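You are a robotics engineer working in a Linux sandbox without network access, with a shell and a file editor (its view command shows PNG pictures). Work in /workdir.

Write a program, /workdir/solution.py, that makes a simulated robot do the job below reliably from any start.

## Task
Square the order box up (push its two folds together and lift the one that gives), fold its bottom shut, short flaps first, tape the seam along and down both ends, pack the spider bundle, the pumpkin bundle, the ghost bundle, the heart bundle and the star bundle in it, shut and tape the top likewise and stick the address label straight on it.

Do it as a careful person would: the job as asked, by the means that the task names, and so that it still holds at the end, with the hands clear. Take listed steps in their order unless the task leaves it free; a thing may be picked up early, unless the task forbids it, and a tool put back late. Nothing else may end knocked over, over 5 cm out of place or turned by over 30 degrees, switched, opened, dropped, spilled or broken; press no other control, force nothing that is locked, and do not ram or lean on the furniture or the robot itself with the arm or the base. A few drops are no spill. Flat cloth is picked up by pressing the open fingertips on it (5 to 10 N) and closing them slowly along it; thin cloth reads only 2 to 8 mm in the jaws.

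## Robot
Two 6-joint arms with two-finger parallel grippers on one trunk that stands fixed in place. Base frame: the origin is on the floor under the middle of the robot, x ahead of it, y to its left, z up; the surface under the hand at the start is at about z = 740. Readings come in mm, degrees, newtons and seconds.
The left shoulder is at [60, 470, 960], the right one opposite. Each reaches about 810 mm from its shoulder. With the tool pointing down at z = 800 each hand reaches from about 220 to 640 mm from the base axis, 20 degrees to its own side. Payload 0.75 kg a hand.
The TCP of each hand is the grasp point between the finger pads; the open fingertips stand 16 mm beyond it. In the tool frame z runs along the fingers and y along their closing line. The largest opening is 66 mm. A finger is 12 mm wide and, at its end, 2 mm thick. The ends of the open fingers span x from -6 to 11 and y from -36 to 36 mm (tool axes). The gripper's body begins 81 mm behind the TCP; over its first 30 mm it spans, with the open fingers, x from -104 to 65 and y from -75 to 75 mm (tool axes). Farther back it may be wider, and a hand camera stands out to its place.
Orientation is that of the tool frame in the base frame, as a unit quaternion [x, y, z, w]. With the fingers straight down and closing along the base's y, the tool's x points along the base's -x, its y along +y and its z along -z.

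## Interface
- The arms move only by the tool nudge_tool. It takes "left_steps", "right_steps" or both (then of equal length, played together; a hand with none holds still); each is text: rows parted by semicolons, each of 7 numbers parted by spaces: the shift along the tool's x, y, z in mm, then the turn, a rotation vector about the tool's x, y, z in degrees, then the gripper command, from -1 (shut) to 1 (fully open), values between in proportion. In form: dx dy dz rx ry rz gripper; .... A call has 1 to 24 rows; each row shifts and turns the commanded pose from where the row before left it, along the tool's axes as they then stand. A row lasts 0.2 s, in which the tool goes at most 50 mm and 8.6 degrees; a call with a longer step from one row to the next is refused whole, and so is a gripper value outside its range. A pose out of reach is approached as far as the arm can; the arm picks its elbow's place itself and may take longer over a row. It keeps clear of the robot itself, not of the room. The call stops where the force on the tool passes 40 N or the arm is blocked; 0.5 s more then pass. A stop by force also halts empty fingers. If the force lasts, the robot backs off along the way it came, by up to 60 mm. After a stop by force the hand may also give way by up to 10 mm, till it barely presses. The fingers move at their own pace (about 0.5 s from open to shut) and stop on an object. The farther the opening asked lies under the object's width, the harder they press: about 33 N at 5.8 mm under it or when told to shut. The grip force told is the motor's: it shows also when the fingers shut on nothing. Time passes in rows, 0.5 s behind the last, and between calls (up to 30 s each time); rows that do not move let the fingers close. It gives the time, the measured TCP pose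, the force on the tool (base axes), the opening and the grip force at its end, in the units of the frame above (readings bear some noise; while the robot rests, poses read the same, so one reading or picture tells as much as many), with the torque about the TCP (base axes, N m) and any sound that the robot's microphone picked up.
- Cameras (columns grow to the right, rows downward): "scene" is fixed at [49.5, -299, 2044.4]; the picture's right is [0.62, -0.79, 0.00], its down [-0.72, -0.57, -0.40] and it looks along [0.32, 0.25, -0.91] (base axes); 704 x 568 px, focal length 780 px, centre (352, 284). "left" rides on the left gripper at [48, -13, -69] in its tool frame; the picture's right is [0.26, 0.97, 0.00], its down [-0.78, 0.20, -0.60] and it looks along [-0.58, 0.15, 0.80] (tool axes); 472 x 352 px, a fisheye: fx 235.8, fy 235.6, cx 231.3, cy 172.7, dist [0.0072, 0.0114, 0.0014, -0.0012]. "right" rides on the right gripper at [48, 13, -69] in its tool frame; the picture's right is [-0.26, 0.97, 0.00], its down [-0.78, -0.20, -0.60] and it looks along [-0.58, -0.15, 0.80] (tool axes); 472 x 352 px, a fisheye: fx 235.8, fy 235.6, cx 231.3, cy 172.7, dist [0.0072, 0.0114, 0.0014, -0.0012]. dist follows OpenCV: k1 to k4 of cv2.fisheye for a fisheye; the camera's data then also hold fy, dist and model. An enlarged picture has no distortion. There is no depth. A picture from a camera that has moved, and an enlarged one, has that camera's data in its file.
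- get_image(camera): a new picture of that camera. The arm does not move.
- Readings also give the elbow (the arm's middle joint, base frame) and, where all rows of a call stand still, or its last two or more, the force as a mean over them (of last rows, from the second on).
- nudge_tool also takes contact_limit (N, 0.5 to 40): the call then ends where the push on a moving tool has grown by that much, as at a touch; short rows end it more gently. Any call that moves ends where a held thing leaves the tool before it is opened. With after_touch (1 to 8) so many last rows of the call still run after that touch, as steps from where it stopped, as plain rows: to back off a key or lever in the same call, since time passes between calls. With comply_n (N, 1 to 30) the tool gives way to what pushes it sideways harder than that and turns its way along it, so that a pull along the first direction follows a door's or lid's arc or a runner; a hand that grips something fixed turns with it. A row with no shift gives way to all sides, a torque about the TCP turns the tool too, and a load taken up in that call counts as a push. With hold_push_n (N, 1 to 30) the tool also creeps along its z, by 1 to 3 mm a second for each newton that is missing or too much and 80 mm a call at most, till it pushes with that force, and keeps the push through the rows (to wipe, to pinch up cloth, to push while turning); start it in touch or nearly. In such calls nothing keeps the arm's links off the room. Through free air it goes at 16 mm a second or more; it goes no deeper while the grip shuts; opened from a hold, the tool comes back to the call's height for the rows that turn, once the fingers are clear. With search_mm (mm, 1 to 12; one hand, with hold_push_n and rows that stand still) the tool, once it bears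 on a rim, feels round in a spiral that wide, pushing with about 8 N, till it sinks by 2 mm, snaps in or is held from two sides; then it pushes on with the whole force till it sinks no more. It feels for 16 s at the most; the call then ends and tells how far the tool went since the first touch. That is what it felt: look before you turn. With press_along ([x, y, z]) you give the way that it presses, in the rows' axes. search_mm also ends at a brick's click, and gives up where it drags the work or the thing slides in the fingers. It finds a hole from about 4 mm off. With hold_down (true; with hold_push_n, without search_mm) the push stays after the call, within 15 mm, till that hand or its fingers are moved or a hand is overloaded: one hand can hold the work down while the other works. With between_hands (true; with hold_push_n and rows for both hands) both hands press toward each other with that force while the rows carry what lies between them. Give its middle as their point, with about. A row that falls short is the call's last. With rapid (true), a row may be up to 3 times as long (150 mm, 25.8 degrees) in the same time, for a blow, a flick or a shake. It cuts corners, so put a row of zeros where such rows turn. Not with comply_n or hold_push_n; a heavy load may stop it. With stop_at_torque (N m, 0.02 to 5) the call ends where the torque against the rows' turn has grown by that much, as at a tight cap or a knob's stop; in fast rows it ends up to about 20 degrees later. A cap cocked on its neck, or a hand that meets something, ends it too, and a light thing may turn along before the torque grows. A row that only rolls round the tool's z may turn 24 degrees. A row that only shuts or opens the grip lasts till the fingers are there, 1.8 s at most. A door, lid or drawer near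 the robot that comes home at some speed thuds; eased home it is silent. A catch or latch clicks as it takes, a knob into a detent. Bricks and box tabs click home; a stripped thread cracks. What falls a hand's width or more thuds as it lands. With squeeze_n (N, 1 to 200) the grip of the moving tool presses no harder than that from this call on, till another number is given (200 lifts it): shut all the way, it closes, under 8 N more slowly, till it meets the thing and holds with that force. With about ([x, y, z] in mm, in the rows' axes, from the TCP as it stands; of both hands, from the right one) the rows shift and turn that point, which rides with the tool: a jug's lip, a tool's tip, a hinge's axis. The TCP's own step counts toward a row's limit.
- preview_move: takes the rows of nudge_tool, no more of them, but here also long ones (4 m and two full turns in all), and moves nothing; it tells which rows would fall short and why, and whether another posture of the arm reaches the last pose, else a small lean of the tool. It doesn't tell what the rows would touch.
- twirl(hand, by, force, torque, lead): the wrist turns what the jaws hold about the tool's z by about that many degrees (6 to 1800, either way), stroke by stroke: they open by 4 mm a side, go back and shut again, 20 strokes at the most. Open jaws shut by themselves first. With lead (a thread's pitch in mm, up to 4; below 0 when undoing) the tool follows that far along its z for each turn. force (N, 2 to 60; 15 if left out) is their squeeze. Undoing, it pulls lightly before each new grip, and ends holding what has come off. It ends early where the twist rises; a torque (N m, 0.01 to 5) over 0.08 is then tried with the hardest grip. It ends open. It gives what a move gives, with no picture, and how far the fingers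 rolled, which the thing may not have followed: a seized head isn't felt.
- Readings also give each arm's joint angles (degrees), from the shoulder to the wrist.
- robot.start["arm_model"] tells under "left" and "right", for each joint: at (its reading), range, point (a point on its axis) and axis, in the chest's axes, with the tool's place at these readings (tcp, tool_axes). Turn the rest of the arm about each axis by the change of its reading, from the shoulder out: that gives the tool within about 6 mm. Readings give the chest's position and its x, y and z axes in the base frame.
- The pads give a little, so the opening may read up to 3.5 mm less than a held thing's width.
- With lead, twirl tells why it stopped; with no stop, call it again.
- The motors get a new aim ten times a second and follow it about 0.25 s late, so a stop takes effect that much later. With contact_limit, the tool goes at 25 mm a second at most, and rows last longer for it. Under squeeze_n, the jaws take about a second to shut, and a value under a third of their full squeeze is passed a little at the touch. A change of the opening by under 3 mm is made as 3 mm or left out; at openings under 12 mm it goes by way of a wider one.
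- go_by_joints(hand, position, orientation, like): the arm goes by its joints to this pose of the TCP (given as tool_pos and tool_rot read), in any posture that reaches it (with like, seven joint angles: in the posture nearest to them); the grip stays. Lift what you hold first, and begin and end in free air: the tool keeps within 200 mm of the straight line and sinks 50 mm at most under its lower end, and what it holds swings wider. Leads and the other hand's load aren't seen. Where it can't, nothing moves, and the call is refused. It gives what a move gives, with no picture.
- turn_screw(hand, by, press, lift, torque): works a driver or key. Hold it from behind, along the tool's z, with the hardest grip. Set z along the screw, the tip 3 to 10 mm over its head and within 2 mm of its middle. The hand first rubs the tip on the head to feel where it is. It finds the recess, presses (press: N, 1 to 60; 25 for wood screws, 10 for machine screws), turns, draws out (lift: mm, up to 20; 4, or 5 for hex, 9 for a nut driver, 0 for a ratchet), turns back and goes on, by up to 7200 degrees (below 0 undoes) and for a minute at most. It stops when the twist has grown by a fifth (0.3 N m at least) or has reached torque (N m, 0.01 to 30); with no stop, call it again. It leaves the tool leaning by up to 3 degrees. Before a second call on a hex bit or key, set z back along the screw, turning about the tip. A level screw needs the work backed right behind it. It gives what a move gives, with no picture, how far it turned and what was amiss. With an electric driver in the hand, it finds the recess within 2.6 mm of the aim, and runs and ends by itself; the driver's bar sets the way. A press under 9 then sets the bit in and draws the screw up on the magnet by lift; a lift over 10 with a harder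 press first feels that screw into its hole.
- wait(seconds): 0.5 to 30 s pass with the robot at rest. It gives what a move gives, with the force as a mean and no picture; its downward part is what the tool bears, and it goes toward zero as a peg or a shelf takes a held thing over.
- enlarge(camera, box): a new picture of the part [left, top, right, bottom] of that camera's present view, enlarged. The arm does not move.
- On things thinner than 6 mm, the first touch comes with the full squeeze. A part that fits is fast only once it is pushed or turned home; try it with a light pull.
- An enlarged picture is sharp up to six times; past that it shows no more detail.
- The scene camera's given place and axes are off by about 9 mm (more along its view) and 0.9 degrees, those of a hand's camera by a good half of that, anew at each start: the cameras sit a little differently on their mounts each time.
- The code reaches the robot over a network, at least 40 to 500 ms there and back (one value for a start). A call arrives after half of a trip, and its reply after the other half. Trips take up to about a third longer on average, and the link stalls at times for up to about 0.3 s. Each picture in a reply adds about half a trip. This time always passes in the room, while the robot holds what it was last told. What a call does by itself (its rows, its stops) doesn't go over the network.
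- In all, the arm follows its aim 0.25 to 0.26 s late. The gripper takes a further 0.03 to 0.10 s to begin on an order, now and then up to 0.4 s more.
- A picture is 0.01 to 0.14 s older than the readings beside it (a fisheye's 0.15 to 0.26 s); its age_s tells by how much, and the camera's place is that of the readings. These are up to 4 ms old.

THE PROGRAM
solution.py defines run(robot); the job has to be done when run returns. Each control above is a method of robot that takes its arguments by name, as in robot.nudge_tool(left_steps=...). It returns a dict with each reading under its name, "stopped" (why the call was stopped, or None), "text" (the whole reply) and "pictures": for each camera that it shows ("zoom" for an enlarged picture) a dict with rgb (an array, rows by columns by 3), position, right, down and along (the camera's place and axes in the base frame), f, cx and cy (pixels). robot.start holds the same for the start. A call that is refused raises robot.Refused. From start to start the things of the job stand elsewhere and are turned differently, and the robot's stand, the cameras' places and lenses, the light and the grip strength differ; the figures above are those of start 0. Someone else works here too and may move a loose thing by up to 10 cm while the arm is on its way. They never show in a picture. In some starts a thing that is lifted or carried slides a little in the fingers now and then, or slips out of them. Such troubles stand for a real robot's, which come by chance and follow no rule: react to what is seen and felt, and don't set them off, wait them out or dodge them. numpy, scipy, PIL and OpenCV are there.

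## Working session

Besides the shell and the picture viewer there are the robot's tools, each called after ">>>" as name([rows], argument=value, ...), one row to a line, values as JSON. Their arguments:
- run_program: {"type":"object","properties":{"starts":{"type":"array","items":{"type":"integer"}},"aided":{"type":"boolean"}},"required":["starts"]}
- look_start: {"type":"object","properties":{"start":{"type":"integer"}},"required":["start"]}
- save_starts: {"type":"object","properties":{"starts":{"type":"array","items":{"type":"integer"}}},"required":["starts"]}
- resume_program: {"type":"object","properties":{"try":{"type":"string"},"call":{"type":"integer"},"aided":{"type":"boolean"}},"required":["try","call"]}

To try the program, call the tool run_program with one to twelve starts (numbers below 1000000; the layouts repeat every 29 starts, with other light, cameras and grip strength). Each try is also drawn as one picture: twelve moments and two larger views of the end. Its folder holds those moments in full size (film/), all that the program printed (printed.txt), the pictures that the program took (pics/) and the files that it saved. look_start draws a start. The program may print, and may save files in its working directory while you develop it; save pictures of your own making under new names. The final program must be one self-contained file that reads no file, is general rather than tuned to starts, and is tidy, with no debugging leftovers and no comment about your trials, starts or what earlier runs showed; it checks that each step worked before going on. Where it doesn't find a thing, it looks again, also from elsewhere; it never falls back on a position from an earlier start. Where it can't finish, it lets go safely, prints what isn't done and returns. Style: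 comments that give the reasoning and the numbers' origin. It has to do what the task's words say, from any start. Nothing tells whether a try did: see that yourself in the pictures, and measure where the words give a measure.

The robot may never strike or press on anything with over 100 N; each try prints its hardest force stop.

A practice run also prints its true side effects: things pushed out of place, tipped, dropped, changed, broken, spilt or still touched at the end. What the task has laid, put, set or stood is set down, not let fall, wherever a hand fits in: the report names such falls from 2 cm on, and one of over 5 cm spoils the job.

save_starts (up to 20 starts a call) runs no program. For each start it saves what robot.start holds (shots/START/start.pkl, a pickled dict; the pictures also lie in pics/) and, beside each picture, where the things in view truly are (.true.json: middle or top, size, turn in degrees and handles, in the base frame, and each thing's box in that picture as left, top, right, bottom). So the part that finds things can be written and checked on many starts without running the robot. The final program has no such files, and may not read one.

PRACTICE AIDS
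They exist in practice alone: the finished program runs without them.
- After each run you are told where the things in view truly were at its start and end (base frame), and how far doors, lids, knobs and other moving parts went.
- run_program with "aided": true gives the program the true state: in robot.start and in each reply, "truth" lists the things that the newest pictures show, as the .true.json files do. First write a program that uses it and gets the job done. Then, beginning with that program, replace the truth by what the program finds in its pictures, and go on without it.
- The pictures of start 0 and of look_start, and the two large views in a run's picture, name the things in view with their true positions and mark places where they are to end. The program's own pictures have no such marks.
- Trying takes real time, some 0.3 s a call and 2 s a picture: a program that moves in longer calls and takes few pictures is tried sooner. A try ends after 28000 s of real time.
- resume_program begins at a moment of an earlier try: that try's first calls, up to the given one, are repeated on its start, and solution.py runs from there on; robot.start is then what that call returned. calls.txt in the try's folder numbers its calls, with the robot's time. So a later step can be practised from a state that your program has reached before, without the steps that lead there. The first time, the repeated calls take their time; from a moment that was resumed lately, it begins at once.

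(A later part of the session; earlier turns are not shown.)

```bash
cd /workdir && cat src/6_look.py src/7_plan.py
```

```text
# ---------------------------------------------------------------- keeping track of the things

CAMERAS = (*HANDS, 'scene')


class Looking(Motion):
    """Knows where the things are, and takes the hands round them. Places are (x, y, yaw)."""

    def __init__(self, robot):
        super().__init__(robot, Rig())
        self.box = Box()
        self.table_edge = self.board = self.gun = self.label = None
        self.unpacked = list(BUNDLES)
        self.bundles = {}           # where they were seen: the place, and the height of the top

    @property
    def place(self):
        return self.rig.x[Rig.PART['box']]

    @place.setter
    def place(self, place):
        self.rig.x[Rig.PART['box']] = place

    @property
    def flat(self):
        return Site.of(self.place, TABLE)

    @property
    def top(self):
        return Site.of(self.place, self.box.middle(self.place)[2] + SHORT_HINGE)

    def things(self):
        return ROOM.plus(self.box.panels(self.place))

    def neighbours(self):
        near, board = Solids.of([PLATE, FAR_SIDE]), BOARD.plus(BUNDLE_ZONE) if self.unpacked else BOARD
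        for solids, place in ((board, self.board), (GUN, self.gun), (FEEDER.plus(LABEL), self.label)):
            near = near.plus(at_place(solids, place))
        return near

    def to(self, **poses):
        """Travel there, one hand after the other. If one still stands at the other's goal, it goes first."""
        def in_the_way(hand):
            return self.clearances(hand, self.arm[hand].posture(poses[hand]), Solids.of([PLATE]))[-1] < 10

        for hand in sorted(poses, key=in_the_way):
            self.travel(hand, poses[hand], self.things())

    def park(self, *hands):
        """Out to the sides, where the arms hide least from the scene camera."""
        for hand in hands:
            gap = OPEN if self.arm[hand].load is None else 0
            self.to(**{hand: Pose(np.array([270, 660 * SIDE[hand], 1000]), frame(-Z, y=Y), gap)})

    def look_from(self, hand, target, distance, **wishes):
        self.to(**{hand: self.vantage(hand, target, distance, self.things(), **wishes)})
        return self.view(hand)

    def box_views(self, *cameras):
        return [self.view(camera, self.box.middle(self.place)) for camera in cameras]

    def look(self, *cameras, **doubts):
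        """Fit the box in pictures from these cameras; tells whether it was found."""
        return fit_box(self.rig, self.box, self.box_views(*cameras), **doubts).good

    def see(self, *cameras, **doubts):
        if not self.look(*cameras, **doubts):
            raise Trouble('the box does not look as it should')

    def approach(self, poses, **doubts):
        """Bring hands near the box and look at it from there. If it has been moved meanwhile, go after it."""
        for _ in range(3):
            planned, goals = self.place, poses()
            self.to(**goals)
            self.see(*goals, 'scene', moved=(6, 2), **doubts)
            if norm(self.place - planned) < 20:
                return
        raise Trouble('the box does not stay where it is')

    def find_box(self, shapes):
        """Look anew from all sides, and take whichever of these shapes of the box fits best."""
        self.park(*HANDS)
        views = [self.view('scene')]
        for hand in (hand for hand in HANDS if self.arm[hand].load is None):
            views.append(self.look_from(hand, self.box.middle(self.place), 380))
        for moved in ((60, 15), (220, 45)):
            found = []
            for shape in shapes:
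                rig, box = copy.deepcopy((self.rig, self.box))
                vars(box).update(shape)
                for view in views:
                    view.eye = rig.eye(view)
                fit = fit_box(rig, box, views, moved=moved, shear=8, flaps=8)
                if fit.good:
                    found.append((fit.share - fit.surprise / 500, rig.x, rig.covariance, box))
            if found:
                _, self.rig.x, self.rig.covariance, self.box = max(found, key=lambda item: item[0])
                say('found', self.place, vars(self.box))
                return
        raise Trouble('the box is not to be found')

    def seek(self, name, find, least, hand, target, views=None):
        """What find makes of the views, once its score is at least that. Till then, add views from round the target."""
        if views is None:
            self.park(*HANDS)
            views = [self.view('scene')]
        shifts = [ZERO, 120 * Y, -120 * Y, 90 * X]
        while True:
            found, score = find(views)
            log('seek', name, found, '%.2f' % score)
            if score >= least:
                return found
            if not shifts:
                raise Trouble(f'the {name} is not to be found')
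            with contextlib.suppress(OutOfReach):
                views = [*views, self.look_from(hand, target + shifts.pop(0), 400, steep=65)]

    def seek_gun(self, views=None):
        self.gun = self.seek('tape gun', find_gun, 0.4, 'right', RIGHT_PART, views)

    def seek_label(self, views=None):
        self.label = self.seek('label', find_label, 0.5, 'right', RIGHT_PART, views)

    def survey(self):
        """Find the things. The flat box, seen from very different postures, measures the arms' errors on the way."""
        self.place = *MIDDLE_PART[:2], -90
        self.place = self.seek('flat box', find_flat_box, 0.45, 'right', MIDDLE_PART)
        overview, sides = self.view('scene'), {}
        self.look('scene', shear=0.1, flaps=0.3, tilt=0.2)
        for hand, part in zip(HANDS, (LEFT_PART, RIGHT_PART)):
            views = [self.look_from(hand, self.box.middle(self.place), distance, wish=wish) for wish, distance in (
                ((50, 60, 90), 420), ((-40, 40, -80), 330), ((0, 90, 0), 380), ((-60, 80, 40), 330))]
            sides[hand] = self.look_from(hand, part, 400, steep=65)
            self.rig.see_fingers([*views, sides[hand]])
            for view in views:
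                view.eye = self.rig.eye(view)
                fit_box(self.rig, self.box, [view], shear=0.1, flaps=0.3, tilt=0.2)
            if hand == 'left':
                self.park(hand)
        for view in (overview, *sides.values()):
            view.eye = self.rig.eye(view)
        self.table_edge = find_table_edge([overview])
        self.board = self.seek('picking board', lambda views: find_board(views, self.box.panels(self.place)), 0.25,
                               'left', LEFT_PART, [overview, sides['left']])
        self.seek_gun([overview, sides['right']])
        self.seek_label([overview, sides['right']])

    def tape_at(self, views, spots):
        """For spots (u, z) on the tape's line round the box: by how much they are more orange than the card 45 mm to
        the side, in the view that shows it best. Tape gives 0.4 or more; a spot that no view shows gives NaN."""
        points = np.array([[self.top.at(u, e, z) for u, z in spots] for e in (-12, 12, -45, 45)])
        hues = [log_ratio(view.sample(view.pixels(points)), 0, 2) for view in views]
        lead = np.fmax.reduce([np.fmax(*hue[:2]) - np.fmax(*hue[2:]) for hue in hues])
        log('tape', (10 * lead).round())
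        return lead


# ---------------------------------------------------------------- choosing places

def both(poses):
    """A list of poses for both hands, as a path for each."""
    return {hand: [pair[hand] for pair in poses] for hand in HANDS}


def grid(*ranges):
    return np.array(list(itertools.product(*ranges)), float)


def apart(a, b):
    """How far the box's ends move from one place to another: a degree makes 2 mm."""
    return norm((a - b) * [1, 1, 2])


def rim(place, u, e, z=TABLE + 5):
    """Points along a rectangle that spans these ranges of u and e."""
    site, t = Site.of(place, z), np.linspace(0, 1, 11)[:, None]
    corners = [site.at(a, b, 0) for a, b in zip(np.repeat(u, 2), (*e, *e[::-1]))]
    return np.vstack([a + (b - a) * t for a, b in zip(corners, corners[1:] + corners[:1])])


class Planning(Looking):
    """The shoulders are 940 mm apart, so there is little table that both hands reach, and that at a slant only.
    For each stage the box is brought to where the poses of that stage have the most to spare."""

    def ease(self, poses, things=None, load=None):
        """How well the hands do at these (hand, pose): degrees to spare in the joints, or mm to the things if fewer."""
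        worst = math.inf
        for hand, pose in poses:
            q = self.rig.joints(hand, pose)
            worst = min(worst, ease_of(q))
            if q is not None and things is not None:
                middles, radii = balls(hand, q + self.rig.x[Rig.PART[hand][:6]], pose.gap or 0, load)
                worst = min(worst, (things.distance(middles[:-7]) - radii[:-7]).min())
        return worst

    def room_for_box(self, place, near):
        """How far the standing box would be from its neighbours; its middle also stays well over the table."""
        return min(near.distance(rim(place, (-114, 114), (-79, 79))).min() - 8, (place[0] - self.table_edge - 70) / 2)

    def best_place(self, ease_at, wish, *ranges, stay=False):
        """The place for the standing box where it has room and the hands do best; of good ones, the nearest to a wish.
        If it may stay, it does so wherever that is nearly as good."""
        near = self.neighbours()

        def score(place):
            return min(self.room_for_box(place, near), 14, ease_at(place, near))

        best, most = None, -math.inf
        for place in sorted(grid(*ranges), key=lambda place: norm(place - wish)):
            far = norm(place - wish) / 30
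            if min(self.room_for_box(place, near), 14) - far > most and score(place) - far > most:
                best, most = place, score(place) - far
        if stay and score(self.place) > min(score(best) - 2, 7):
            best = self.place
        say('place', ease_at.__qualname__.split('.')[1], best, 'room %.0f ease %.0f' % (self.room_for_box(best, near), ease_at(best, near)))
        return best

    def choose_stand(self, z):
        """Where to shut flaps that are hinged at height z. The left hand's reach to the far flap is what limits it."""
        def ease_at(place, near):
            top = Site.of(place, z)
            poses = [(hand, on_short_flap(top, hand, angle, off)) for hand in HANDS for angle, off in ((0, 18), (90, 0), (70, 30))]
            poses += [(hand, pose(top, hand, angle)) for hand in HANDS
                      for pose, angle in ((over_long_flap, 0), (over_long_flap, 45), (on_long_flap, 10), (on_long_flap, 92))]
            poses += [('right', between_short_flaps(top, 100, 33))]
            if self.box.lying:
                poses += [('right', on_upper_flap(Site.of(place, TABLE + 140), 90, -10, -8, 0)), *astride_short_flaps(top, 8, 88).items()]
            else:
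                poses += by_short_flaps(top, 40, False).items()
            return self.ease(poses, near)

        return self.best_place(ease_at, [355, -105, -38], range(310, 421, 10), range(-180, -39, 10), range(-56, -20, 7))

    def choose_taping(self):
        """Where to tape. The right hand's reach to the left end, with the gun laid back, is what limits it."""
        def ease_at(place, near):
            top = Site.of(place, self.top.c[2])
            points = (150, 30), (140, -52, -6), (-135, 10, 66), (-135, -52, 66), (-215, -10, 20)
            gun = [('right', with_roller(top, HANGING, *point)) for point in points]
            hands = [('left', beside_seam(top, 0)), ('left', across_seam(top, 0)), *at_corners(top.moved(-35 * Z), out=20).items()]
            return min(self.ease(gun, near, gun_balls(HANGING)), self.ease(hands, near))

        return self.best_place(ease_at, [375, -110, -28], range(325, 436, 10), range(-180, -49, 10), range(-49, -6, 7), stay=True)

    def choose_packing(self, stay=False):
        """Only the left hand reaches the board, and only the right one gets into the box at all the leans needed.
        So the box needs a place on the right, and beside it a spot where the bundles change hands. Gives both."""
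        near, upright = self.neighbours(), Box.upright()

        def box_score(place):
            room = self.room_for_box(place, near)
            poses = [*by_short_flaps(Site.of(place, TABLE + 91)).items()]
            poses += [('right', in_slot(place, bundle.slot).moved(up * Z)) for bundle in BUNDLES for up in (0, 190)]
            return min(room, self.ease(poses)) if room > -10 else room - 50

        def at_spot(hand, spot, flip=0):
            return hand, at_bundle(Site.of(spot + [0, 0, flip], TABLE + BUNDLE_HEIGHT), PACKING_LEAN)

        spots = []
        for spot in grid(range(300, 461, 20), range(-120, 81, 20), range(0, 360, 30)):
            room = min(near.distance(np.array([*spot[:2], TABLE + 5])) - 48, spot[0] - self.table_edge - 50)
            poses = [at_spot('right', spot), max((at_spot('left', spot, flip) for flip in (0, 180)), key=lambda pose: self.ease([pose]))]
            if self.ease(poses) > -50:
                hands = [balls(hand, self.rig.joints(hand, pose), OPEN) for hand, pose in poses]
                hands += [(middles - 75 * pose.R[:, 2], radii) for (middles, radii), (_, pose) in zip(hands, poses)]
                spots.append((min(room, self.ease(poses, near)), spot, *map(np.concatenate, zip(*hands))))
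        scores, spots, middles, radii = map(np.array, zip(*sorted(spots, key=lambda spot: -spot[0])[:150]))

        def with_spot(place):
            score = box_score(place)
            if score < -10:
                return score, place, spots[0]
            panels = upright.panels(place)
            free = np.min([scores, (panels.distance(middles) - radii).min(1) - 14, panels.distance(level(spots) + (TABLE + 20) * Z) - 50], axis=0)
            return min(score, free.max()), place, spots[free.argmax()]

        best = max(map(with_spot, grid(range(320, 461, 20), range(-290, -149, 20), range(-120, -49, 10))),
                   key=lambda found: min(found[0], 12) - norm(found[1] - [390, -200, -90]) / 40)
        if stay and with_spot(self.place)[0] > min(best[0] - 3, 5):
            best = with_spot(self.place)
        say('packing', best)
        return best[1:]

    def choose_landing(self, packing):
        """Where to land the box that is turned over: at the place for packing, if the hands get there."""
        def ease_at(place, near):
            path = turning_over(self.place, place)[26:]
            poses = [at_corners(*step) for step in path] + [at_corners(*path[-1], out=35)]
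            if not all(self.arm[hand].reaches(*way, degrees=0) for hand, way in both(poses).items()):
                return -50
            carrying = self.ease(by_short_flaps(Site.of(place, TABLE + 91), 30, False).items())
            return min(self.ease([item for pair in poses[-2:] for item in pair.items()], near) + 11, carrying + 4)

        return self.best_place(ease_at, packing, range(320, 461, 20), range(-290, -109, 20), range(-120, -49, 10))

    def choose_labelling(self):
        """Where the right hand can lay the label and the left one rub it on, with the way to the feeder free."""
        def ease_at(place, near):
            top = Site.of(place, self.top.c[2])
            label = label_site(top)
            poses = [('right', pinching(label, *point)) for point in ((-36, 3), (-20, 70), (-75, 15))]
            poses += [('left', on_label(label, u, e)) for u in (-50, 50) for e in (-22, 22)]
            poses += at_corners(top.moved(-35 * Z), out=20).items()
            fetching = [('right', pinching(Site.of(self.label, LABEL_HEIGHT), u, 0, gap=30)) for u in (-36, -65)]
            return min(self.ease(poses, near), self.ease(fetching, self.box.panels(place)))

        return self.best_place(ease_at, self.place, range(325, 436, 10), range(-180, -29, 10), range(-70, -20, 7), stay=True)

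    def flap_slant(self, place, stand):
        """The slant at which the right hand best takes the lying tube by its flap, and how well it does."""
        middle, near = Site.of(place, TABLE + CARD + HALF_WIDE), self.neighbours()
        ease = {slant: self.ease([('right', pose) for pose in (
            on_upper_flap(middle, 0, -20, DIP, slant), on_upper_flap(middle, 0, 30, DIP, slant),
            *(standing_up(place, stand, slant, t) for t in (0.3, 0.6, 1)))], near) for slant in (0, 15, 30)}
        slant = max(ease, key=lambda slant: min(ease[slant], 8) - slant / 100)
        return slant, ease[slant]

    def way_to_room(self, stand):
        """Places through which the flat box can slide to where the hands do better at it; None if it may stay."""
        near, old = self.neighbours(), self.place

        def room(place):
            return near.distance(rim(place, (-112, 262), (-122, 122))).min()

        def score(place, floor=-math.inf):
            """The slower tests are left out once it is below the floor."""
            flat, least = Site.of(place, TABLE), 10
            # The left wall leans out over the neighbours while it is bent past square.
            for test in (lambda: (flat.at(HALF_WIDE, 0, 0)[0] - self.table_edge - 100) / 2, lambda: room(place) - 4,
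                         lambda: near.distance(rim(place, (-185, -184), (-122, 122), TABLE + 45)).min() - 4,
                         lambda: self.ease([*((hand, at_fold(flat, hand, 15, 3)) for hand in HANDS), ('right', at_rising_fold(flat, 135, 5))], near),
                         lambda: self.flap_slant(place, stand)[1]):
                if least > floor:
                    least = min(least, test())
            return least

        best, most = None, score(old) + 2
        middle = Site.of(old, 0).at(HALF_WIDE, 0, 0)
        places = [np.array([*(middle + [dx, dy, 0] - HALF_WIDE * heading(yaw))[:2], yaw])
                  for dx, dy, yaw in grid(range(-90, 91, 15), range(-75, 76, 15), range(-126, -73, 6))] if most < 6 else []
        for place in sorted(places, key=lambda place: apart(place, old)):
            far, way = apart(place, old) / 60, np.linspace(old, place, 9)
            worth = score(place, most + far) - far
            if worth > most and min(map(room, way)) > min(room(old) - 1, 3):
                best, most = way, worth
        say('room', old, score(old), None if best is None else (best[-1], score(best[-1])))
        return best

    def dragging(self, hand, way):
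        """Where that hand best presses to slide the flat box along a way, as (u, e, lean): near its end of the box
        and upright, if it reaches."""
        def worth(u, e, lean):
            poses = [(hand, on_flat_box(place, hand, u, e, lean).moved(up * Z)) for place in way[::4] for up in (0, 90)]
            return min(self.ease(poses), self.ease(poses[::2], self.neighbours()), 7) - lean / 20 - abs(u - HALF_WIDE + 140 * SIDE[hand]) / 60

        spots = ((-85, -20, 50), (0, -95)) if hand == 'left' else ((215,), (0,))
        return max(grid(*spots, range(0, 41, 5)), key=lambda how: worth(*how))

    def gun_twist(self, place):
        """The least twist of the hand against the handle that keeps the wrist off the end of its roll."""
        for twist in (0, 4, -4, 8, -8, 12, -12):
            poses = [at_handle(place, up, twist) for up in (110, 0, 250)] + [laying_gun(place, HANG, twist)]
            if self.arm['right'].reaches(*poses, degrees=4):
                return twist
        return 0
```

```bash
cd /workdir && grep -n "^def \|^class " src/2_vision.py && sed -n '/^class Fit/,$p' src/2_vision.py; sed -n 282,302p src/8_job.py
```

```text
3:class View:
55:def log_ratio(rgb, a, b):
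60:def balanced(rgb):
70:def ramp(value, low, high):
74:def card_like(rgb):
79:def red_like(rgb):
84:def tape_like(rgb):
89:def paper_like(rgb):
93:def board_like(rgb):
98:class Outline(NamedTuple):
112:def outline_of(solids, view, eye, spacing=8):
136:def find_edges(view, line, likeness, reach):
153:class Fit(NamedTuple):
165:def fit_outline(views, solids_at, eyes_at, likeness, prior, covariance, start=None, reaches=(20, 13, 8, 5, 3, 3)):
195:def rough_shift(views, solids, middle, likeness, mm, deg):
216:class Plan:
254:def at_place(solids, place):
258:def refine(views, solids, likeness, place):
271:class Rig:
342:class Box:
389:def fit_box(rig, box, views, moved=(0, 0), shear=1.0, flaps=3.0, tilt=0.4):
class Fit(NamedTuple):
    x: np.ndarray
    covariance: np.ndarray
    points: int         # outline points in sight
    share: float        # the part of them that lies on an edge in the picture
    surprise: float     # how far the result is from the prior, as a squared Mahalanobis distance

    @property
    def good(self):
        return self.points > 25 and self.share > 0.6 and self.surprise < 60


def fit_outline(views, solids_at, eyes_at, likeness, prior, covariance, start=None, reaches=(20, 13, 8, 5, 3, 3)):
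    """Bring a model's outline onto the edges in the views, weighed against a Gaussian prior on its parameters.

    The search for edges narrows from round to round, and what stays far off counts less and less.
    """
    x = np.array(prior if start is None else start, float)
    information = np.linalg.inv(covariance)
    for reach in reaches:
        solids, eyes = solids_at(x), eyes_at(x)
        lines = [outline_of(solids, view, eye) for view, eye in zip(views, eyes)]
        edges = [find_edges(view, line, likeness, reach) if len(line.solid) else line for view, line in zip(views, lines)]

        def misses(x):
            solids = solids_at(x)
            return np.concatenate([((view.pixels(edge.points(solids), eye) - edge.pixel) * edge.normal).sum(1)
                                   for view, eye, edge in zip(views, eyes_at(x), edges)])

        miss = misses(x)
        slope = np.column_stack([(misses(x + 0.01 * e) - miss) / 0.01 for e in np.eye(len(x))])
        scale, step = max(reach / 4, 0.8), np.zeros(len(x))
        for _ in range(6):
            weight = 1 / (1 + ((miss + slope @ step) / scale) ** 2) / max(scale, 2) ** 2
            normal = slope.T @ (slope * weight[:, None]) + information
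            step = -np.linalg.solve(normal, slope.T @ (weight * miss) + information @ (x - prior))
        x += step
    points = sum(len(line.solid) for line in lines)
    share = (np.abs(miss + slope @ step) < 1.5).sum() / max(points, 1)
    return Fit(x, np.linalg.inv(normal), points, share, (x - prior) @ information @ (x - prior))


def rough_shift(views, solids, middle, likeness, mm, deg):
    """Try shifts and turns of a thing on the table; gives (x, y, yaw) of the one whose outline shows best."""
    shifts = np.linspace(-mm, mm, 2 * math.ceil(mm / 7) + 1)
    shifts = np.array(list(itertools.product(shifts, shifts, [0])))
    yaws = np.linspace(-deg, deg, 2 * math.ceil(deg / 4) + 1)
    score = -0.02 * (norm(shifts) / mm)[None] - 0.02 * np.abs(yaws / deg)[:, None]
    for view in views:
        line = outline_of(solids, view, view.eye, 16)
        if len(line.solid) < 5:
            continue
        points = line.points(solids)
        # Probes 6 mm to either side of the outline, fixed to the thing, bridge the gaps of the grid.
        aside = view.rays(line.pixel + line.normal) - view.rays(line.pixel)
        for i, yaw in enumerate(yaws):
            inner, outer = (likeness(view.sample(view.pixels(
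                (points + side * unit(aside) - middle) @ spin(2, yaw).T + middle + shifts[:, None]))) for side in (-6, 6))
            score[i] += np.nan_to_num(inner - outer).mean(1)
    i, j = np.unravel_index(score.argmax(), score.shape)
    return np.array([*shifts[j, :2], yaws[i]])


class Plan:
    """Views laid onto a level plane, so that lengths and angles on it can be read off."""

    def __init__(self, views, middle, size, mm):
        self.mm, self.origin = mm, np.array([middle[0] - size[0] / 2, middle[1] - size[1] / 2, middle[2]])
        i, j = np.meshgrid(np.arange(0, size[0], mm), np.arange(0, size[1], mm))
        points = self.points = self.origin + np.stack([i, j, 0 * i], axis=-1)
        self.rgb, best = np.full(points.shape, np.nan, np.float32), np.zeros(i.shape)
        for view in views:
            # Each point is taken from the view that looks down on it most steeply.
            rgb, steep = view.sample(view.pixels(points)), unit(view.eye.p - points)[..., 2]
            better = np.isfinite(rgb[..., 0]) & (steep > best)
            self.rgb[better], best[better] = rgb[better], steep[better]

    def point(self, column, row):
        return self.origin + [column * self.mm, row * self.mm, 0]

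    def best_match(self, image, polygons, yaws, rim=14, depth=200, within=math.inf):
        """Place (x, y, yaw) and score (1 at best) where the image is 0 on a rim round the polygons, and 1 that deep in.
        It is sought within so many mm of the plan's middle."""
        image = np.nan_to_num(2 * image - 1).astype(np.float32)
        allowed = (norm(self.points - self.points.mean((0, 1))) < within).astype(np.uint8)
        r = int((max(norm(polygon).max() for polygon in polygons) + rim) / self.mm) + 2
        inside = np.zeros((8 * r + 4, 8 * r + 4), np.uint8)         # drawn four times as fine
        for polygon in polygons:
            cv2.fillPoly(inside, [(4 * (polygon / self.mm + r) + 1.5).round().astype(np.int32)], 1)
        around = (cv2.distanceTransform(1 - inside, cv2.DIST_L2, 5) < 4 * rim / self.mm) & (inside == 0)
        inside = inside * (cv2.distanceTransform(inside, cv2.DIST_L2, 5) < 4 * depth / self.mm)
        kernel = cv2.resize(8 * (inside / inside.sum() - around / around.sum()), None, fx=0.25, fy=0.25, interpolation=cv2.INTER_AREA)
        best = (None, -2)
        for yaw in yaws:
            turned = cv2.warpAffine(kernel, cv2.getRotationMatrix2D((r, r), -float(yaw), 1), kernel.shape)
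            _, score, _, at = cv2.minMaxLoc(cv2.filter2D(image, -1, turned, borderType=cv2.BORDER_CONSTANT), allowed)
            if score > best[1]:
                best = (np.array([*self.point(*at)[:2], yaw]), score)
        return best


def at_place(solids, place):
    return solids.placed(np.array([*place[:2], 0]), spin(2, place[2]))


def refine(views, solids, likeness, place):
    """The place (x, y, yaw) of a thing from its outline, starting some mm off; None if the outline does not show."""
    fit = fit_outline(views, lambda x: at_place(solids, x), lambda x: [view.eye for view in views], likeness,
                      place, np.diag([15.0, 15.0, 6.0]) ** 2, reaches=(13, 8, 5, 3, 3))
    return fit.x if fit.good else None


# ---------------------------------------------------------------- what is known of the robot's errors and the box

# Where the top corner of an open finger shows in its camera, on the plane of the fingertips (tool axes).
FINGER_CORNER = np.array([8.2, 33.6, 0.0])


class Rig:
    """One Gaussian estimate of the errors in the readings, and of where the box stands.

    The box has known sizes and stands on a known table, so every picture of it measures the camera's true pose.
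    For each arm: offsets of the six joints, shift and turn of the shoulder, shift and turn of the camera's mount.
    The spreads follow the robot's description (some mm, and 2 to 6 degrees at the hand, mostly from the wrist).
    """
    PART = {'left': np.arange(18), 'right': np.arange(18, 36), 'scene': np.arange(36, 42), 'box': np.arange(42, 45)}
    ARM_SPREAD = [0.8, 0.6, 0.6, 2.2, 1.8, 1.8, 4, 4, 4, 0.5, 0.8, 0.3, 5, 5, 5, 0.4, 0.4, 0.4]
    PLAY = 0.25     # degrees by which each joint may lie off its reading from one picture to the next

    def __init__(self):
        self.x = np.zeros(45)
        self.covariance = np.diag(np.array(2 * self.ARM_SPREAD + [9, 9, 14, 0.6, 0.6, 0.6] + [100, 100, 30], float) ** 2)

    def tool(self, hand, q, x=None):
        """Where the fingertips truly are when the joints read q."""
        error = (self.x if x is None else x)[self.PART[hand]]
        pose, base = forward(hand, q + error[:6]), turn(error[9:12])
        return Pose(SHOULDER[hand] + error[6:9] + base @ (pose.p - SHOULDER[hand]), base @ pose.R)

    def joints(self, hand, pose):
        """What the joints will read when the fingertips truly are at this pose; None if it is out of reach."""
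        error = self.x[self.PART[hand]]
        back = turn(-error[9:12])
        q = inverse(hand, Pose(SHOULDER[hand] + back @ (pose.p - SHOULDER[hand] - error[6:9]), back @ pose.R))
        return None if q is None else q - error[:6]

    def eye(self, view, x=None, play=0):
        error = (self.x if x is None else x)[self.PART[view.camera]]
        if view.camera == 'scene':
            return Pose(view.told.p + error[:3], turn(error[3:]) @ view.told.R)
        read, true = forward(view.camera, view.joints), self.tool(view.camera, view.joints + play, x)
        return Pose(true.p + true.R @ (read.R.T @ (view.told.p - read.p) + error[12:15]),
                    true.R @ turn(error[15:]) @ read.R.T @ view.told.R)

    def update(self, miss, spread):
        """A Kalman step: miss(x) would be zero but for noise of that spread. An unlikely miss is left out."""
        now = miss(self.x)
        slope = np.column_stack([(miss(self.x + 0.01 * e) - now) / 0.01 for e in np.eye(len(self.x))])
        weight = np.linalg.inv(slope @ self.covariance @ slope.T + spread ** 2 * np.eye(len(now)))
        if now @ weight @ now < 25:
            gain = self.covariance @ slope.T @ weight
            self.x -= gain @ now
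            self.covariance -= gain @ slope @ self.covariance

    def see_fingers(self, views):
        """The open fingers' top corners tell how the camera sits. Only the fingers are dark in all of the views."""
        view, read = views[0], forward(views[0].camera, views[0].joints)
        brightest = np.max([v.rgb.mean(-1) / np.percentile(v.rgb, 75) for v in views], axis=0).astype(np.float32)
        for side in (-1, 1):
            spots = np.stack(np.meshgrid(np.arange(-14, 32, 0.2), side * np.arange(12, 64, 0.2), 0, indexing='ij'), -1)[:, :, 0]
            pixels = view.pixels(read.p + spots @ read.R.T, view.told).astype(np.float32)
            shade = cv2.remap(brightest, pixels[..., 0], pixels[..., 1], cv2.INTER_LINEAR)
            patches = cv2.connectedComponents(np.uint8(shade < np.percentile(shade, (3, 60)).mean()))[1]
            finger = patches == np.bincount(patches[patches > 0], minlength=1).argmax()
            corner = pixels[finger][(spots[finger] @ [1, -0.2 * side, 0]).argmax()]

            def miss(x):
                tool = self.tool(view.camera, view.joints, x)
                return view.pixels(tool.p + tool.R @ (FINGER_CORNER * [1, side, 1]), self.eye(view, x)) - corner
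            self.update(miss, 1.2)


# The box, as measured in the pictures: inside 220 x 150, walls 90 high, flaps 75 long, card 3.5 thick.
# The long flaps are hinged one thickness farther out than the short ones, so that they lie on top.
HALF_LONG, HALF_WIDE, CARD, FLAP = 110.0, 75.0, 3.5, 75.0
LONG_HINGE, SHORT_HINGE = 46.5, 42.75       # from the walls' middle
FLAT = 2.0                                  # the angle between the walls of the flat box


class Box:
    """The box's shape. Its x runs along the long walls and its z toward the end that is being worked on.

    The flaps' angles (0 straight, 90 shut) go round: long at -y, short at +x, long at +y, short at -x.
    """

    def __init__(self):
        self.lying = True
        self.shear = FLAT
        self.flaps = np.zeros(4)
        self.far_flaps = 0.0

    @staticmethod
    def upright():
        """Square and open, standing on its shut bottom."""
        box = Box()
        box.lying, box.shear, box.far_flaps = False, 90.0, 90.0
        return box

    def axes(self, yaw):
        return spin(2, yaw) @ spin(0, 90 if self.lying else 0)

    def middle(self, place, shear=None):
        """A lying box is placed by its lowest wall, which stays put while the others swing."""
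        if self.lying:
            swing = heading(self.shear if shear is None else shear) * HALF_WIDE
            return np.array([*place[:2], TABLE + CARD]) + self.axes(place[2]) @ swing
        return np.array([*place[:2], TABLE + LONG_HINGE + max(FLAP * cos(self.far_flaps) - 0.8, CARD / 2)])

    def panels(self, place, change=np.zeros(8)):
        """Walls and flaps at (x, y, yaw); change: of height, two tilts, shear and the four flaps."""
        shear = self.shear + change[3]
        across, items = heading(shear), []
        sides = ((-HALF_WIDE * across, X, HALF_LONG, LONG_HINGE), (HALF_LONG * X, across, HALF_WIDE, SHORT_HINGE),
                 (HALF_WIDE * across, -X, HALF_LONG, LONG_HINGE), (-HALF_LONG * X, -across, HALF_WIDE, SHORT_HINGE))
        for (inner, along, half, hinge), angle in zip(sides, self.flaps + change[4:]):
            out = np.array([along[1], -along[0], 0])
            wall = inner + out * CARD / 2
            items.append((wall, np.array([along, -out, Z]).T, (half + 1, CARD / 2, hinge - 0.5)))
            for end, a in ((Z, angle), (-Z, self.far_flaps)):
                way, face = end * cos(a) - out * sin(a), out * cos(a) + end * sin(a)
                items.append((wall + end * hinge + way * (FLAP - 0.6) / 2, np.array([along, face, way]).T,
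                              (half - 2, CARD / 2, (FLAP - 0.6) / 2)))
        return Solids.of(items).placed(self.middle(place, shear) + change[0] * Z,
                                       turn([change[1], change[2], 0]) @ self.axes(place[2]))


def fit_box(rig, box, views, moved=(0, 0), shear=1.0, flaps=3.0, tilt=0.4):
    """Fit the box in the views and, if it is found, improve the rig's estimate and the box's shape.

    moved: mm and degrees by which it may have slid; shear, flaps, tilt: the degrees by which these are unsure.
    If it does not fit well there, it is sought as far off as someone may have pushed it.
    """
    cameras = list(dict.fromkeys(view.camera for view in views))
    used = np.concatenate([Rig.PART[name] for name in ['box'] + cameras])
    n = len(used)
    extra = np.r_[0.7 + 2 * tilt, tilt, tilt, shear, np.broadcast_to(flaps, 4), np.repeat([Rig.PLAY + view.play for view in views], 6)]
    prior = np.r_[rig.x[used], 0 * extra]
    cache = {}

    def solids_at(x):
        key = (*x[:3], *x[n:n + 8])
        if key not in cache:
            cache[key] = box.panels(x[:3], x[n:n + 8])
        return cache[key]

    def eyes_at(x):
        full = rig.x.copy()
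        full[used] = x[:n]
        return [rig.eye(view, full, play) for view, play in zip(views, x[n + 8:].reshape(-1, 6))]

    def attempt(mm, deg):
        known = rig.covariance + np.diag(np.r_[np.zeros(42), mm, mm, deg] / 2) ** 2
        covariance = np.diag(np.r_[np.zeros(n), extra ** 2])
        covariance[:n, :n] = known[np.ix_(used, used)]
        start = prior.copy()
        if mm > 10:
            start[:3] += rough_shift(views, solids_at(prior), np.r_[prior[:2], 0], card_like, mm, deg)
        return fit_outline(views, solids_at, eyes_at, card_like, prior, covariance, start), known

    fit, known = attempt(*moved)
    if fit.share < 0.85 or not fit.good:
        fit, known = max((fit, known), attempt(*np.maximum(moved, (120, 32))), key=lambda found: found[0].good * found[0].share)
    if fit.good:
        # The rest of the estimate follows through its correlation with what was fitted.
        before = known[np.ix_(used, used)]
        gain = known[:, used] @ np.linalg.inv(before)
        rig.x += gain @ (fit.x - prior)[:n]
        rig.covariance = known + gain @ (fit.covariance[:n, :n] - before) @ gain.T
        box.shear += fit.x[n + 3]
        box.flaps = box.flaps + fit.x[n + 4:n + 8]
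        for view, eye in zip(views, eyes_at(fit.x)):
            view.eye = eye
    return fit
        self.go(**astride_short_flaps(top, 25, 115))
        self.box.shear, self.box.flaps = 89, np.array([0, 17, 0, -17.0])
        self.see(*CAMERAS, moved=(20, 8), shear=3, flaps=(3, 8, 3, 8))

    def pinch_short_flaps(self, *hands):
        self.grip(**dict.fromkeys(hands, 0))
        if not all(1 < self.arm[hand].width < 7 for hand in hands):
            raise Trouble('the fingers have missed a short flap')

    def fold_short_flaps(self):
        """Card springs back by some 50 degrees, so the flaps are pushed on into the box, to 130, and left there a
        while to creep. Both go at once: one alone would slide the box."""
        def tips(angles, off=0):
            return {hand: on_short_flap(self.top, hand, angle, off) for hand, angle in zip(HANDS, np.broadcast_to(angles, 2))}

        begin = np.minimum(self.box.flaps[[3, 1]], 17)
        # The tips come down well outside the flaps, whose lean is known to 10 degrees only.
        self.approach(lambda: {hand: pose.moved(45 * Z) for hand, pose in tips(begin, 32).items()})
        self.go(**tips(begin, 30))
        self.settle(*HANDS, mm=4)
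        self.go(mm=6, touching=True, **both([tips(angles) for angles in (*np.linspace(begin, (40, 40), 5), *range(50, 101, 10))]))
```

```bash
cd /workdir && ./ls1 078_38 4 'roll |gunfit|tape|place|stopped|Stopped|snap|heard' 90 170
```

```text
189 ===== 4 tape the bottom
189 place choose_taping [375. -140. -28.] room 22 ease 16
220 tape_seam/hold_flaps l [357 -128 915] err [-0.1 4.1 3.2] F [6 -12 26] w 66
224 tape_seam/tape_right_end r [496 -170 1178] err [1.4 -0. -2.9] F [-6 -3 -8] w 22
225 tape_seam/tape_right_end r [486 -166 1140] err [1.1 -0.2 -6.2] F [6 3 -1] w 22
227 gunfit False 94 0.57 [-10.5 -2.8 -10.3 3.7 0.3 -4. ]
229 tape_seam/tape_right_end r [485 -166 1124] err [0. 0.1 0.5] F [1 1 -2] w 22
231 gunfit False 129 0.60 [3.9 -2.5 4.5 -0.2 0.5 -0.1]
233 tape_seam/tape_right_end r [565 -207 1051] err [-0.2 -0.9 2.4] F [-8 -2 -6] w 22
234 tape_right_end/roll r [560 -205 1037] err [4.3 -3.6 -7. ] F [10 1 -3] w 22
235 tape_right_end/roll r [559 -203 1042] err [5.1 -5.1 -7.2] F [3 -1 -8] w 22
236 tape_right_end/roll r [557 -201 1043] err [5.5 -6. -7.6] F [7 -1 -5] w 22
237 roll (135.5, -50, -6, (0, 0)) [138.2 -1.7 -51.3] [-9.1 5.2 7.5] [0. 0. 0.] true [130. -3.9 -49.9] boxoff [1.1 2.2 0.3]
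238 tape_right_end/roll r [524 -185 1048] err [0.6 -5.3 -6.4] F [13 -1 -2] w 23
239 tape_right_end/roll r [521 -182 1048] err [1.3 -6.7 -5.3] F [15 -2 -2] w 23
240 tape_right_end/roll r [519 -179 1047] err [1.6 -6.6 -4.6] F [14 -2 -2] w 24
241 roll (125.5, -52, 0, (-4, 0)) [114. -0.3 -51.1] [-9.1 9.3 4.6] [-10.6 0. 0. ] true [130. -4.2 -55.6] boxoff [1.1 2.2 0.3]
242 tape_right_end/roll r [518 -176 1067] err [1.9 -4.9 -8.2] F [6 -3 -7] w 24
243 tape_right_end/roll r [517 -177 1069] err [2.7 -5.3 -8.1] F [7 -3 -8] w 24
244 roll (125.5, -28, 0, (-4, 0)) [110.7 0.1 -28.9] [-9.1 8.7 7.4] [-12. 0. 0.] true [130.3 -7.4 -33. ] boxoff [1.1 2.2 0.3]
245 tape_right_end/roll r [516 -176 1096] err [1.7 -4.9 -6.1] F [3 -4 -8] w 24
246 roll (125.5, -4, 0, (-4, 0)) [109.1 0.6 -2.2] [-9.1 8.3 6.1] [-12. 0. 0.] true [130. -9. -6.1] boxoff [1.1 2.2 0.3]
247 tape_right_end/roll r [503 -165 1131] err [1.5 1.2 -4.7] F [0 0 -6] w 22
248 tape_right_end/roll r [509 -173 1133] err [1.9 1.3 -1.3] F [0 0 -4] w 22
249 tape_right_end/roll r [509 -176 1126] err [2. 1.6 -5.4] F [7 3 -1] w 22
250 roll (127.5, 28, 8, (0, 0)) [126.2 -0.1 25.3] [1.4 -0.4 4.2] [-0. 0. 0.] true [109.8 -2. 23.5] boxoff [1.1 2.2 0.3]
251 tape_right_end/roll r [475 -161 1130] err [1.3 1.1 -3.5] F [6 2 -2] w 22
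252 roll (90, 28, 8, (0, 0)) [88.6 -0.2 29. ] [2.4 -0.3 3.5] [-0. 0. 0.] true [72.9 -2.5 27.4] boxoff [0.7 3.1 0.3]
254 gunfit False 105 0.44 [1.8 -0.1 -3. -1.4 0.9 -0.6]
256 !! heard: rip
256 tape_right_end/roll r [472 -159 1114] err [-2.3 -0.2 -2.6] F [5 1 2] w 22
257 tape_right_end/roll r [473 -158 1113] err [-3.8 0.1 -4. ] F [-5 -2 -5] w 22
258 tape_right_end/roll r [477 -157 1113] err [-3.7 0.4 -4.7] F [-5 -2 -4] w 22
259 roll (88, 12.0, 8, (0, -4.5)) [86.4 -0.7 12.7] [8.2 4.4 3.5] [-0. 0. 0.8] true [68.9 -0.4 11.3] boxoff [0.7 3.1 0.3]
260 !! heard: rip
260 tape_right_end/roll r [447 -142 1113] err [-2.3 -0.6 -4.7] F [4 3 2] w 22
261 roll (52, 12.0, 8, (0, -4.5)) [53.6 -0.1 12.2] [7.1 4.4 3.5] [0. 0. 0.4] true [35.2 -2.6 11.5] boxoff [0.7 3.1 0.3]
262 tape_seam/tape_along l [357 -132 958] err [0.2 0. 2. ] F [-2 5 -2] w 66
263 tape_seam/tape_along l [390 -86 942] err [0. -0.1 -7.5] F [7 -8 1] w 66
264 tape_seam/tape_along l [391 -83 917] err [0.6 2.5 7.9] F [8 -7 26] w 64
266 !! heard: rip
266 tape_along/roll r [408 -123 1112] err [-2.9 -0.7 -4.7] F [5 3 2] w 22
267 roll (10, 12.0, 8, (0, -4.5)) [10.7 -1.2 11.9] [6.6 5.3 3.5] [0. 0. 0.1] true [-10.2 -3.9 10.8] boxoff [1.1 2.2 1.3]
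268 !! heard: rip
268 tape_along/roll r [350 -95 1115] err [-3.8 -2. -1.1] F [4 3 5] w 22
269 roll (-30, 12.0, 15, (0, -4.5)) [-32. -0.5 14.4] [8. 5.7 3.5] [0. 0. 1.7] true [-53.3 -3.7 11.8] boxoff [1.1 2.2 0.3]
270 !! heard: rip, rip
270 tape_along/roll r [288 -65 1114] err [-1.3 -3.1 2.3] F [2 1 4] w 22
271 tape_along/roll r [284 -64 1115] err [-3. -2.9 -0.4] F [1 -1 -4] w 22
272 roll (-70, 12.0, 25, (0, -4.5)) [-73. -2.1 18.9] [7.5 6.1 3.5] [0. 0. 6.3] true [-92. -5.8 10.3] boxoff [0.7 3.1 1.3]
273 !! heard: rip
273 tape_along/roll r [228 -33 1095] err [-3.8 0.3 -9.8] F [0 -5 -7] w 22
274 tape_along/roll r [233 -35 1087] err [-4.7 -0.3 -11.1] F [0 3 -2] w 22
275 tape_along/roll r [235 -35 1081] err [-4.4 -0.8 -9.6] F [0 0 -2] w 22
276 roll (-102, 12.0, 35, (0, -4.5)) [-102.3 -0.3 -6.6] [14.7 8.2 3.5] [0. 0. -12.] true [-122.5 -5.7 -19. ] boxoff [0.7 3.1 1.3]
277 tape_left_end/roll r [193 -13 1084] err [-2.7 0.5 -2.4] F [2 -4 -6] w 22
278 tape_left_end/roll r [188 -14 1084] err [-2.7 1.3 -4.9] F [1 1 -7] w 22
279 roll (-108, 26, 50, (0, 0)) [-107.1 0.7 22.4] [10.4 3.5 8.9] [0. 0. -0.] true [-124.9 -4.5 2.1] boxoff [0.7 3.1 1.3]
280 tape_left_end/roll r [140 9 1053] err [-0.9 -0.1 -3.9] F [2 -5 -4] w 22
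281 roll (-135.5, 18, 62, (0, 0)) [-132.4 1. 15.8] [8.3 2.8 10.5] [0. 0. -0.] true [-121.6 -6.2 16.4] boxoff [0.7 3.1 1.3]
282 tape_left_end/roll r [133 11 1027] err [-0.3 -0.4 -4.9] F [0 1 -2] w 22
283 roll (-133.5, 2, 66, (0, 0)) [-130.4 -0.5 1.2] [6.1 3.2 11. ] [0. 0. -0.] true [-118.7 -7.9 2.5] boxoff [0.7 3.1 1.3]
284 tape_left_end/roll r [140 6 1037] err [-7.1 -0.1 0.8] F [-11 10 0] w 22
285 tape_left_end/roll r [140 8 1036] err [-5.8 0.3 6.3] F [-9 5 5] w 22
286 tape_left_end/roll r [139 8 1033] err [-6.1 2.1 10.7] F [-11 7 7] w 22
287 roll (-125.5, -10, 61, (4.5, 0)) [-126.8 4.1 -0.8] [6.1 -0.9 -8.4] [-1.5 0. 0. ] true [-118.5 -11.1 3.6] boxoff [0.2 4. 0.3]
289 gunfit False 106 0.39 [0.7 -0.8 4.1 -1. 4.9 3. ]
291 tape_left_end/roll r [128 6 1025] err [-7.8 3.5 10.2] F [-14 12 3] w 22
292 roll (-125.5, -12, 61, (4.5, 0)) [-128.7 2.4 -10. ] [6.1 -2.6 -9.8] [-2.7 0. 0. ] true [-118.5 -14.6 3.4] boxoff [1.1 4.4 0.3]
293 tape_left_end/roll r [121 8 1010] err [-13.7 6.8 16.5] F [-16 12 11] w 22
294 tape_left_end/roll r [116 7 1002] err [-13.1 7.3 16.2] F [-14 10 10] w 22
295 tape_left_end/roll r [114 7 998] err [-12.1 7.5 15.4] F [-14 10 9] w 22
296 roll (-125.5, -32, 61, (4.5, 0)) [-136. 1.3 -29.8] [6.1 -9.5 -20. ] [-10. 0. 0.] true [-119.3 -16.6 3.5] boxoff [3. 4.8 0.3]
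297 tape_left_end/roll r [108 8 979] err [-16.7 8.9 16.4] F [-18 11 11] w 22
298 tape_left_end/roll r [108 8 979] err [-14.8 8.2 15.9] F [-13 5 9] w 22
299 tape_left_end/roll r [108 8 979] err [-14.9 7.7 15.9] F [-14 4 8] w 22
300 roll (-125.5, -52, 61, (4.5, 0)) [-139.9 -0.9 -46.5] [6.1 -8.6 -20. ] [-12. 0. 0.] true [-117.8 -17.3 5. ] boxoff [3.6 5.5 0.3]
301 tape_left_end/roll r [130 -3 1022] err [-22.6 10.7 26.9] F [-18 13 13] w 22
302 tape_left_end/roll r [131 -6 1024] err [-19.5 11.4 29.5] F [-20 14 15] w 22
303 tape_left_end/roll r [130 -9 1024] err [-19.3 11.8 29.5] F [-19 15 15] w 22
304 roll (-125.5, -52, 48, (3, 0)) [-148.3 2.3 -39.8] [6.1 -17.8 -20. ] [-12. 0. 0.] true [-118.5 -19.3 4.3] boxoff [6.7 5.8 0.3]
305 tape_left_end/roll r [154 -23 1055] err [-21.1 12.2 41.5] F [-19 12 22] w 22
306 tape_left_end/roll r [155 -24 1056] err [-18.9 12.6 42.6] F [-18 14 24] w 22
307 tape_left_end/roll r [155 -25 1057] err [-18.8 12.4 42.7] F [-17 13 23] w 22
308 roll (-125.5, -52, 38, (3, 0)) [-146.8 4.1 -27.2] [6.1 -20. -20. ] [-12. 0. 0.] true [-119. -20.3 3.5] boxoff [7.6 6.2 0.3]
309 tape_left_end/roll r [186 -40 1081] err [-16.8 11.6 53.2] F [-17 14 30] w 22
310 tape_left_end/roll r [187 -40 1081] err [-16.2 11.4 53.4] F [-18 12 31] w 22
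311 tape_left_end/roll r [187 -40 1081] err [-16.1 11.3 53.2] F [-17 13 31] w 22
312 roll (-125.5, -52, 28, (3, 0)) [-143. 8.3 -17.7] [6.1 -20. -20. ] [-12. 0. 0.] true [-119.6 -20.9 3.2] boxoff [7.6 6.2 0.3]
313 !! heard: snap
```

```bash
cd /workdir && ls runs/078_start38/ | head -40; ls runs/078_start38/ | grep -v fit_ | wc -l; grep -n "def shot_all" -A16 dev/hooks.py; for s in 29 30 31 33 34 36 37 38 40 43 48 53; do echo $s; grep -h "gunfit" runs/078_start$s/printed.txt | awk '{printf "%s/%s ", $4,$5}'; echo; done
```

```text
calls.txt
film
film.png
fit_006_s.jpg
fit_018_l.jpg
fit_032_r.jpg
fit_039_l.jpg
fit_039_r.jpg
fit_039_s.jpg
fit_046_l.jpg
fit_046_r.jpg
fit_046_s.jpg
fit_051_l.jpg
fit_051_r.jpg
fit_051_s.jpg
fit_057_l.jpg
fit_057_r.jpg
fit_057_s.jpg
fit_062_l.jpg
fit_062_r.jpg
fit_062_s.jpg
fit_083_s.jpg
fit_090_l.jpg
fit_090_s.jpg
fit_099_r.jpg
fit_099_s.jpg
fit_103_r.jpg
fit_103_s.jpg
fit_114_r.jpg
fit_114_s.jpg
fit_121_l.jpg
fit_121_r.jpg
fit_121_s.jpg
fit_132_l.jpg
fit_132_r.jpg
fit_132_s.jpg
fit_138_l.jpg
fit_138_r.jpg
fit_138_s.jpg
fit_150_l.jpg
22
117:def shot_all(views, solids):
118-    for view in views: shot(view, solids)
119-def _saving(name):
120-    f = getattr(Job, name)
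121-    def g(self, *a, **k):
122-        log('--', name); r = f(self, *a, **k); save(self, STEP); log('-- saved', name); return r
123-    g.__name__ = name; setattr(Job, name, g)
124-for _n in ('lock_square', 'fold_short_flaps', 'slide_box', 'take_gun', 'carry_open_box'): _saving(_n)
125-_again = Job.again
126-def again(self, step, shapes=({},), times=3): return _again(self, step, shapes, min(times, DEV.get('times', 9)))
127-Job.again = again
29

30

31

33

34

36

37

38

40

43

48

53
```

```bash
cd /workdir && ls runs/078_start38/ | grep -v "^fit_" | tr '\n' ' '; echo; ls runs/078_start38/ | grep -E "_2[2-9][0-9]" | tr '\n' ' '; sed -n 100,118p dev/hooks.py; cat ls1; for s in 29 30 31 33 34 36 37 38 40 43 48 53; do echo -n "$s: "; cat runs/078_start$s/log.txt 2>/dev/null | grep -h "gunfit"  | awk '{printf "%s/%s ", $4,$5}'; echo; done
```

```text
calls.txt film film.png log.txt pics printed.txt solution.py state_100_175.8.pkl state_115_201.1.pkl state_133_228.3.pkl state_151_272.5.pkl state_189_356.3.pkl state_205_385.0.pkl state_215_404.6.pkl state_322_525.3.pkl state_33_76.8.pkl state_349_602.7.pkl state_360_625.7.pkl state_454_732.4.pkl state_481_809.4.pkl state_491_831.3.pkl state_591_946.6.pkl 
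fit_222_l.jpg fit_222_s.jpg fit_227_l.jpg fit_227_s.jpg fit_231_l.jpg fit_231_s.jpg fit_254_l.jpg fit_254_s.jpg fit_265_s.jpg fit_289_l.jpg fit_289_s.jpg state_133_228.3.pkl state_151_272.5.pkl     d = unit(c - h); gy = -job.arm['right'].pose.R[:, 1]; gz = unit(np.cross(d, gy)); gx = turn(-10.3 * gz) @ d
    r = c + 141.5 * gx - 50.5 * np.cross(gz, gx)
    top = job.top; u = heading(b['yaw']); u = u * np.sign(u @ top.u); e = np.cross(Z, u); m = np.array(b['centre']); m = m + 76.75 * e * np.sign((top.c - m) @ e) + 48 * Z
    return 'true %s boxoff %s' % ((r - m) @ np.column_stack([u, e, Z]), (m - top.c - 5.25 * Z) @ np.column_stack([u, e, Z]))
def shot_bundle(view, bundle, place, z):
    im = np.clip(view.rgb, 0, 255).astype(np.uint8); im[view.free < 1, 2] //= 2
    P = np.c_[bundle.outline, np.zeros(len(bundle.outline))] @ spin(2, place[2]).T + [*place[:2], z]
    cv2.polylines(im, [view.pixels(P).round().astype(np.int32)], True, (0, 255, 0), 1)
    cv2.imwrite('fit_%03d_%s.jpg' % (Spy.n, view.camera[0]), im[..., ::-1])
def true_in_box(job, name):
    t, b = Spy.truth.get(name), Spy.truth.get('order box')
    if not t or not b: return 'unseen'
    top = job.top; u = heading(b['yaw']); u = u * np.sign(u @ top.u); e = np.cross(Z, u); m = np.array(b['centre']); m = m + 76.75 * e * np.sign((top.c - m) @ e)
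    d = np.array(t['centre']) - m
    return 'u %.0f e %.0f z %s yaw %.0f tilt %s' % (d @ u, d @ e, t['foot_top_z'], t['yaw'] - yaw_of(u), t['tilt'])
def lean_log(hand, deg, pose):
    if deg > 3: log('  lean', hand, deg, pose.p.round())
def shot_all(views, solids):
    for view in views: shot(view, solids)
#!/bin/sh
# ls1 RUN_START step pattern [n]: log of one step
f=/workdir/runs/${1%%_*}_start${1##*_}/log.txt
awk "/===== $2 /{p=1;print;next} /===== /{p=0} p" $f | sed -e 's/_run_code\///; s/| wall \[[^]]*\] //; s/ \(bt\|ft\|lt\|rt\|bb\|fb\|lb\|rb\)=-\?[01]\b//g; s/\[ */[/g; s/  */ /g; s/np.float64//g; s/array//g; s/ q \[[^]]*\]//g; s/\(\.[0-9]\)[0-9]\{3,\}/\1/g; s/attempt\///' | grep -E "${3:-.}" | head -${4:-60} | cut -c1-${5:-200}
29: 358/0.77 358/0.75 337/0.70 360/0.53 288/0.80 377/0.77 216/0.56 355/0.50 
30: 181/0.54 226/0.54 145/0.48 95/0.11 178/0.50 190/0.53 155/0.40 92/0.04 194/0.53 200/0.50 155/0.43 90/0.09 
31: 152/0.47 153/0.49 147/0.43 85/0.25 160/0.53 157/0.56 136/0.47 79/0.25 172/0.36 173/0.49 152/0.45 140/0.58 147/0.45 157/0.44 149/0.42 178/0.50 
33: 171/0.68 174/0.80 149/0.42 290/0.64 160/0.72 165/0.68 140/0.52 339/0.69 
34: 163/0.48 162/0.47 160/0.39 46/0.30 
36: 
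37: 
38: 94/0.57 129/0.60 105/0.44 106/0.39 131/0.52 131/0.63 110/0.47 99/0.43 118/0.43 131/0.57 131/0.41 122/0.39 
40: 410/0.64 187/0.51 161/0.37 93/0.26 
43: 117/0.65 112/0.71 105/0.44 105/0.30 
48: 160/0.66 153/0.61 142/0.49 91/0.24 163/0.60 155/0.56 141/0.40 98/0.24 388/0.71 160/0.62 150/0.49 98/0.06 
53: 162/0.65 150/0.71 138/0.49 231/0.58 136/0.74 145/0.73 132/0.54 307/0.61 
```

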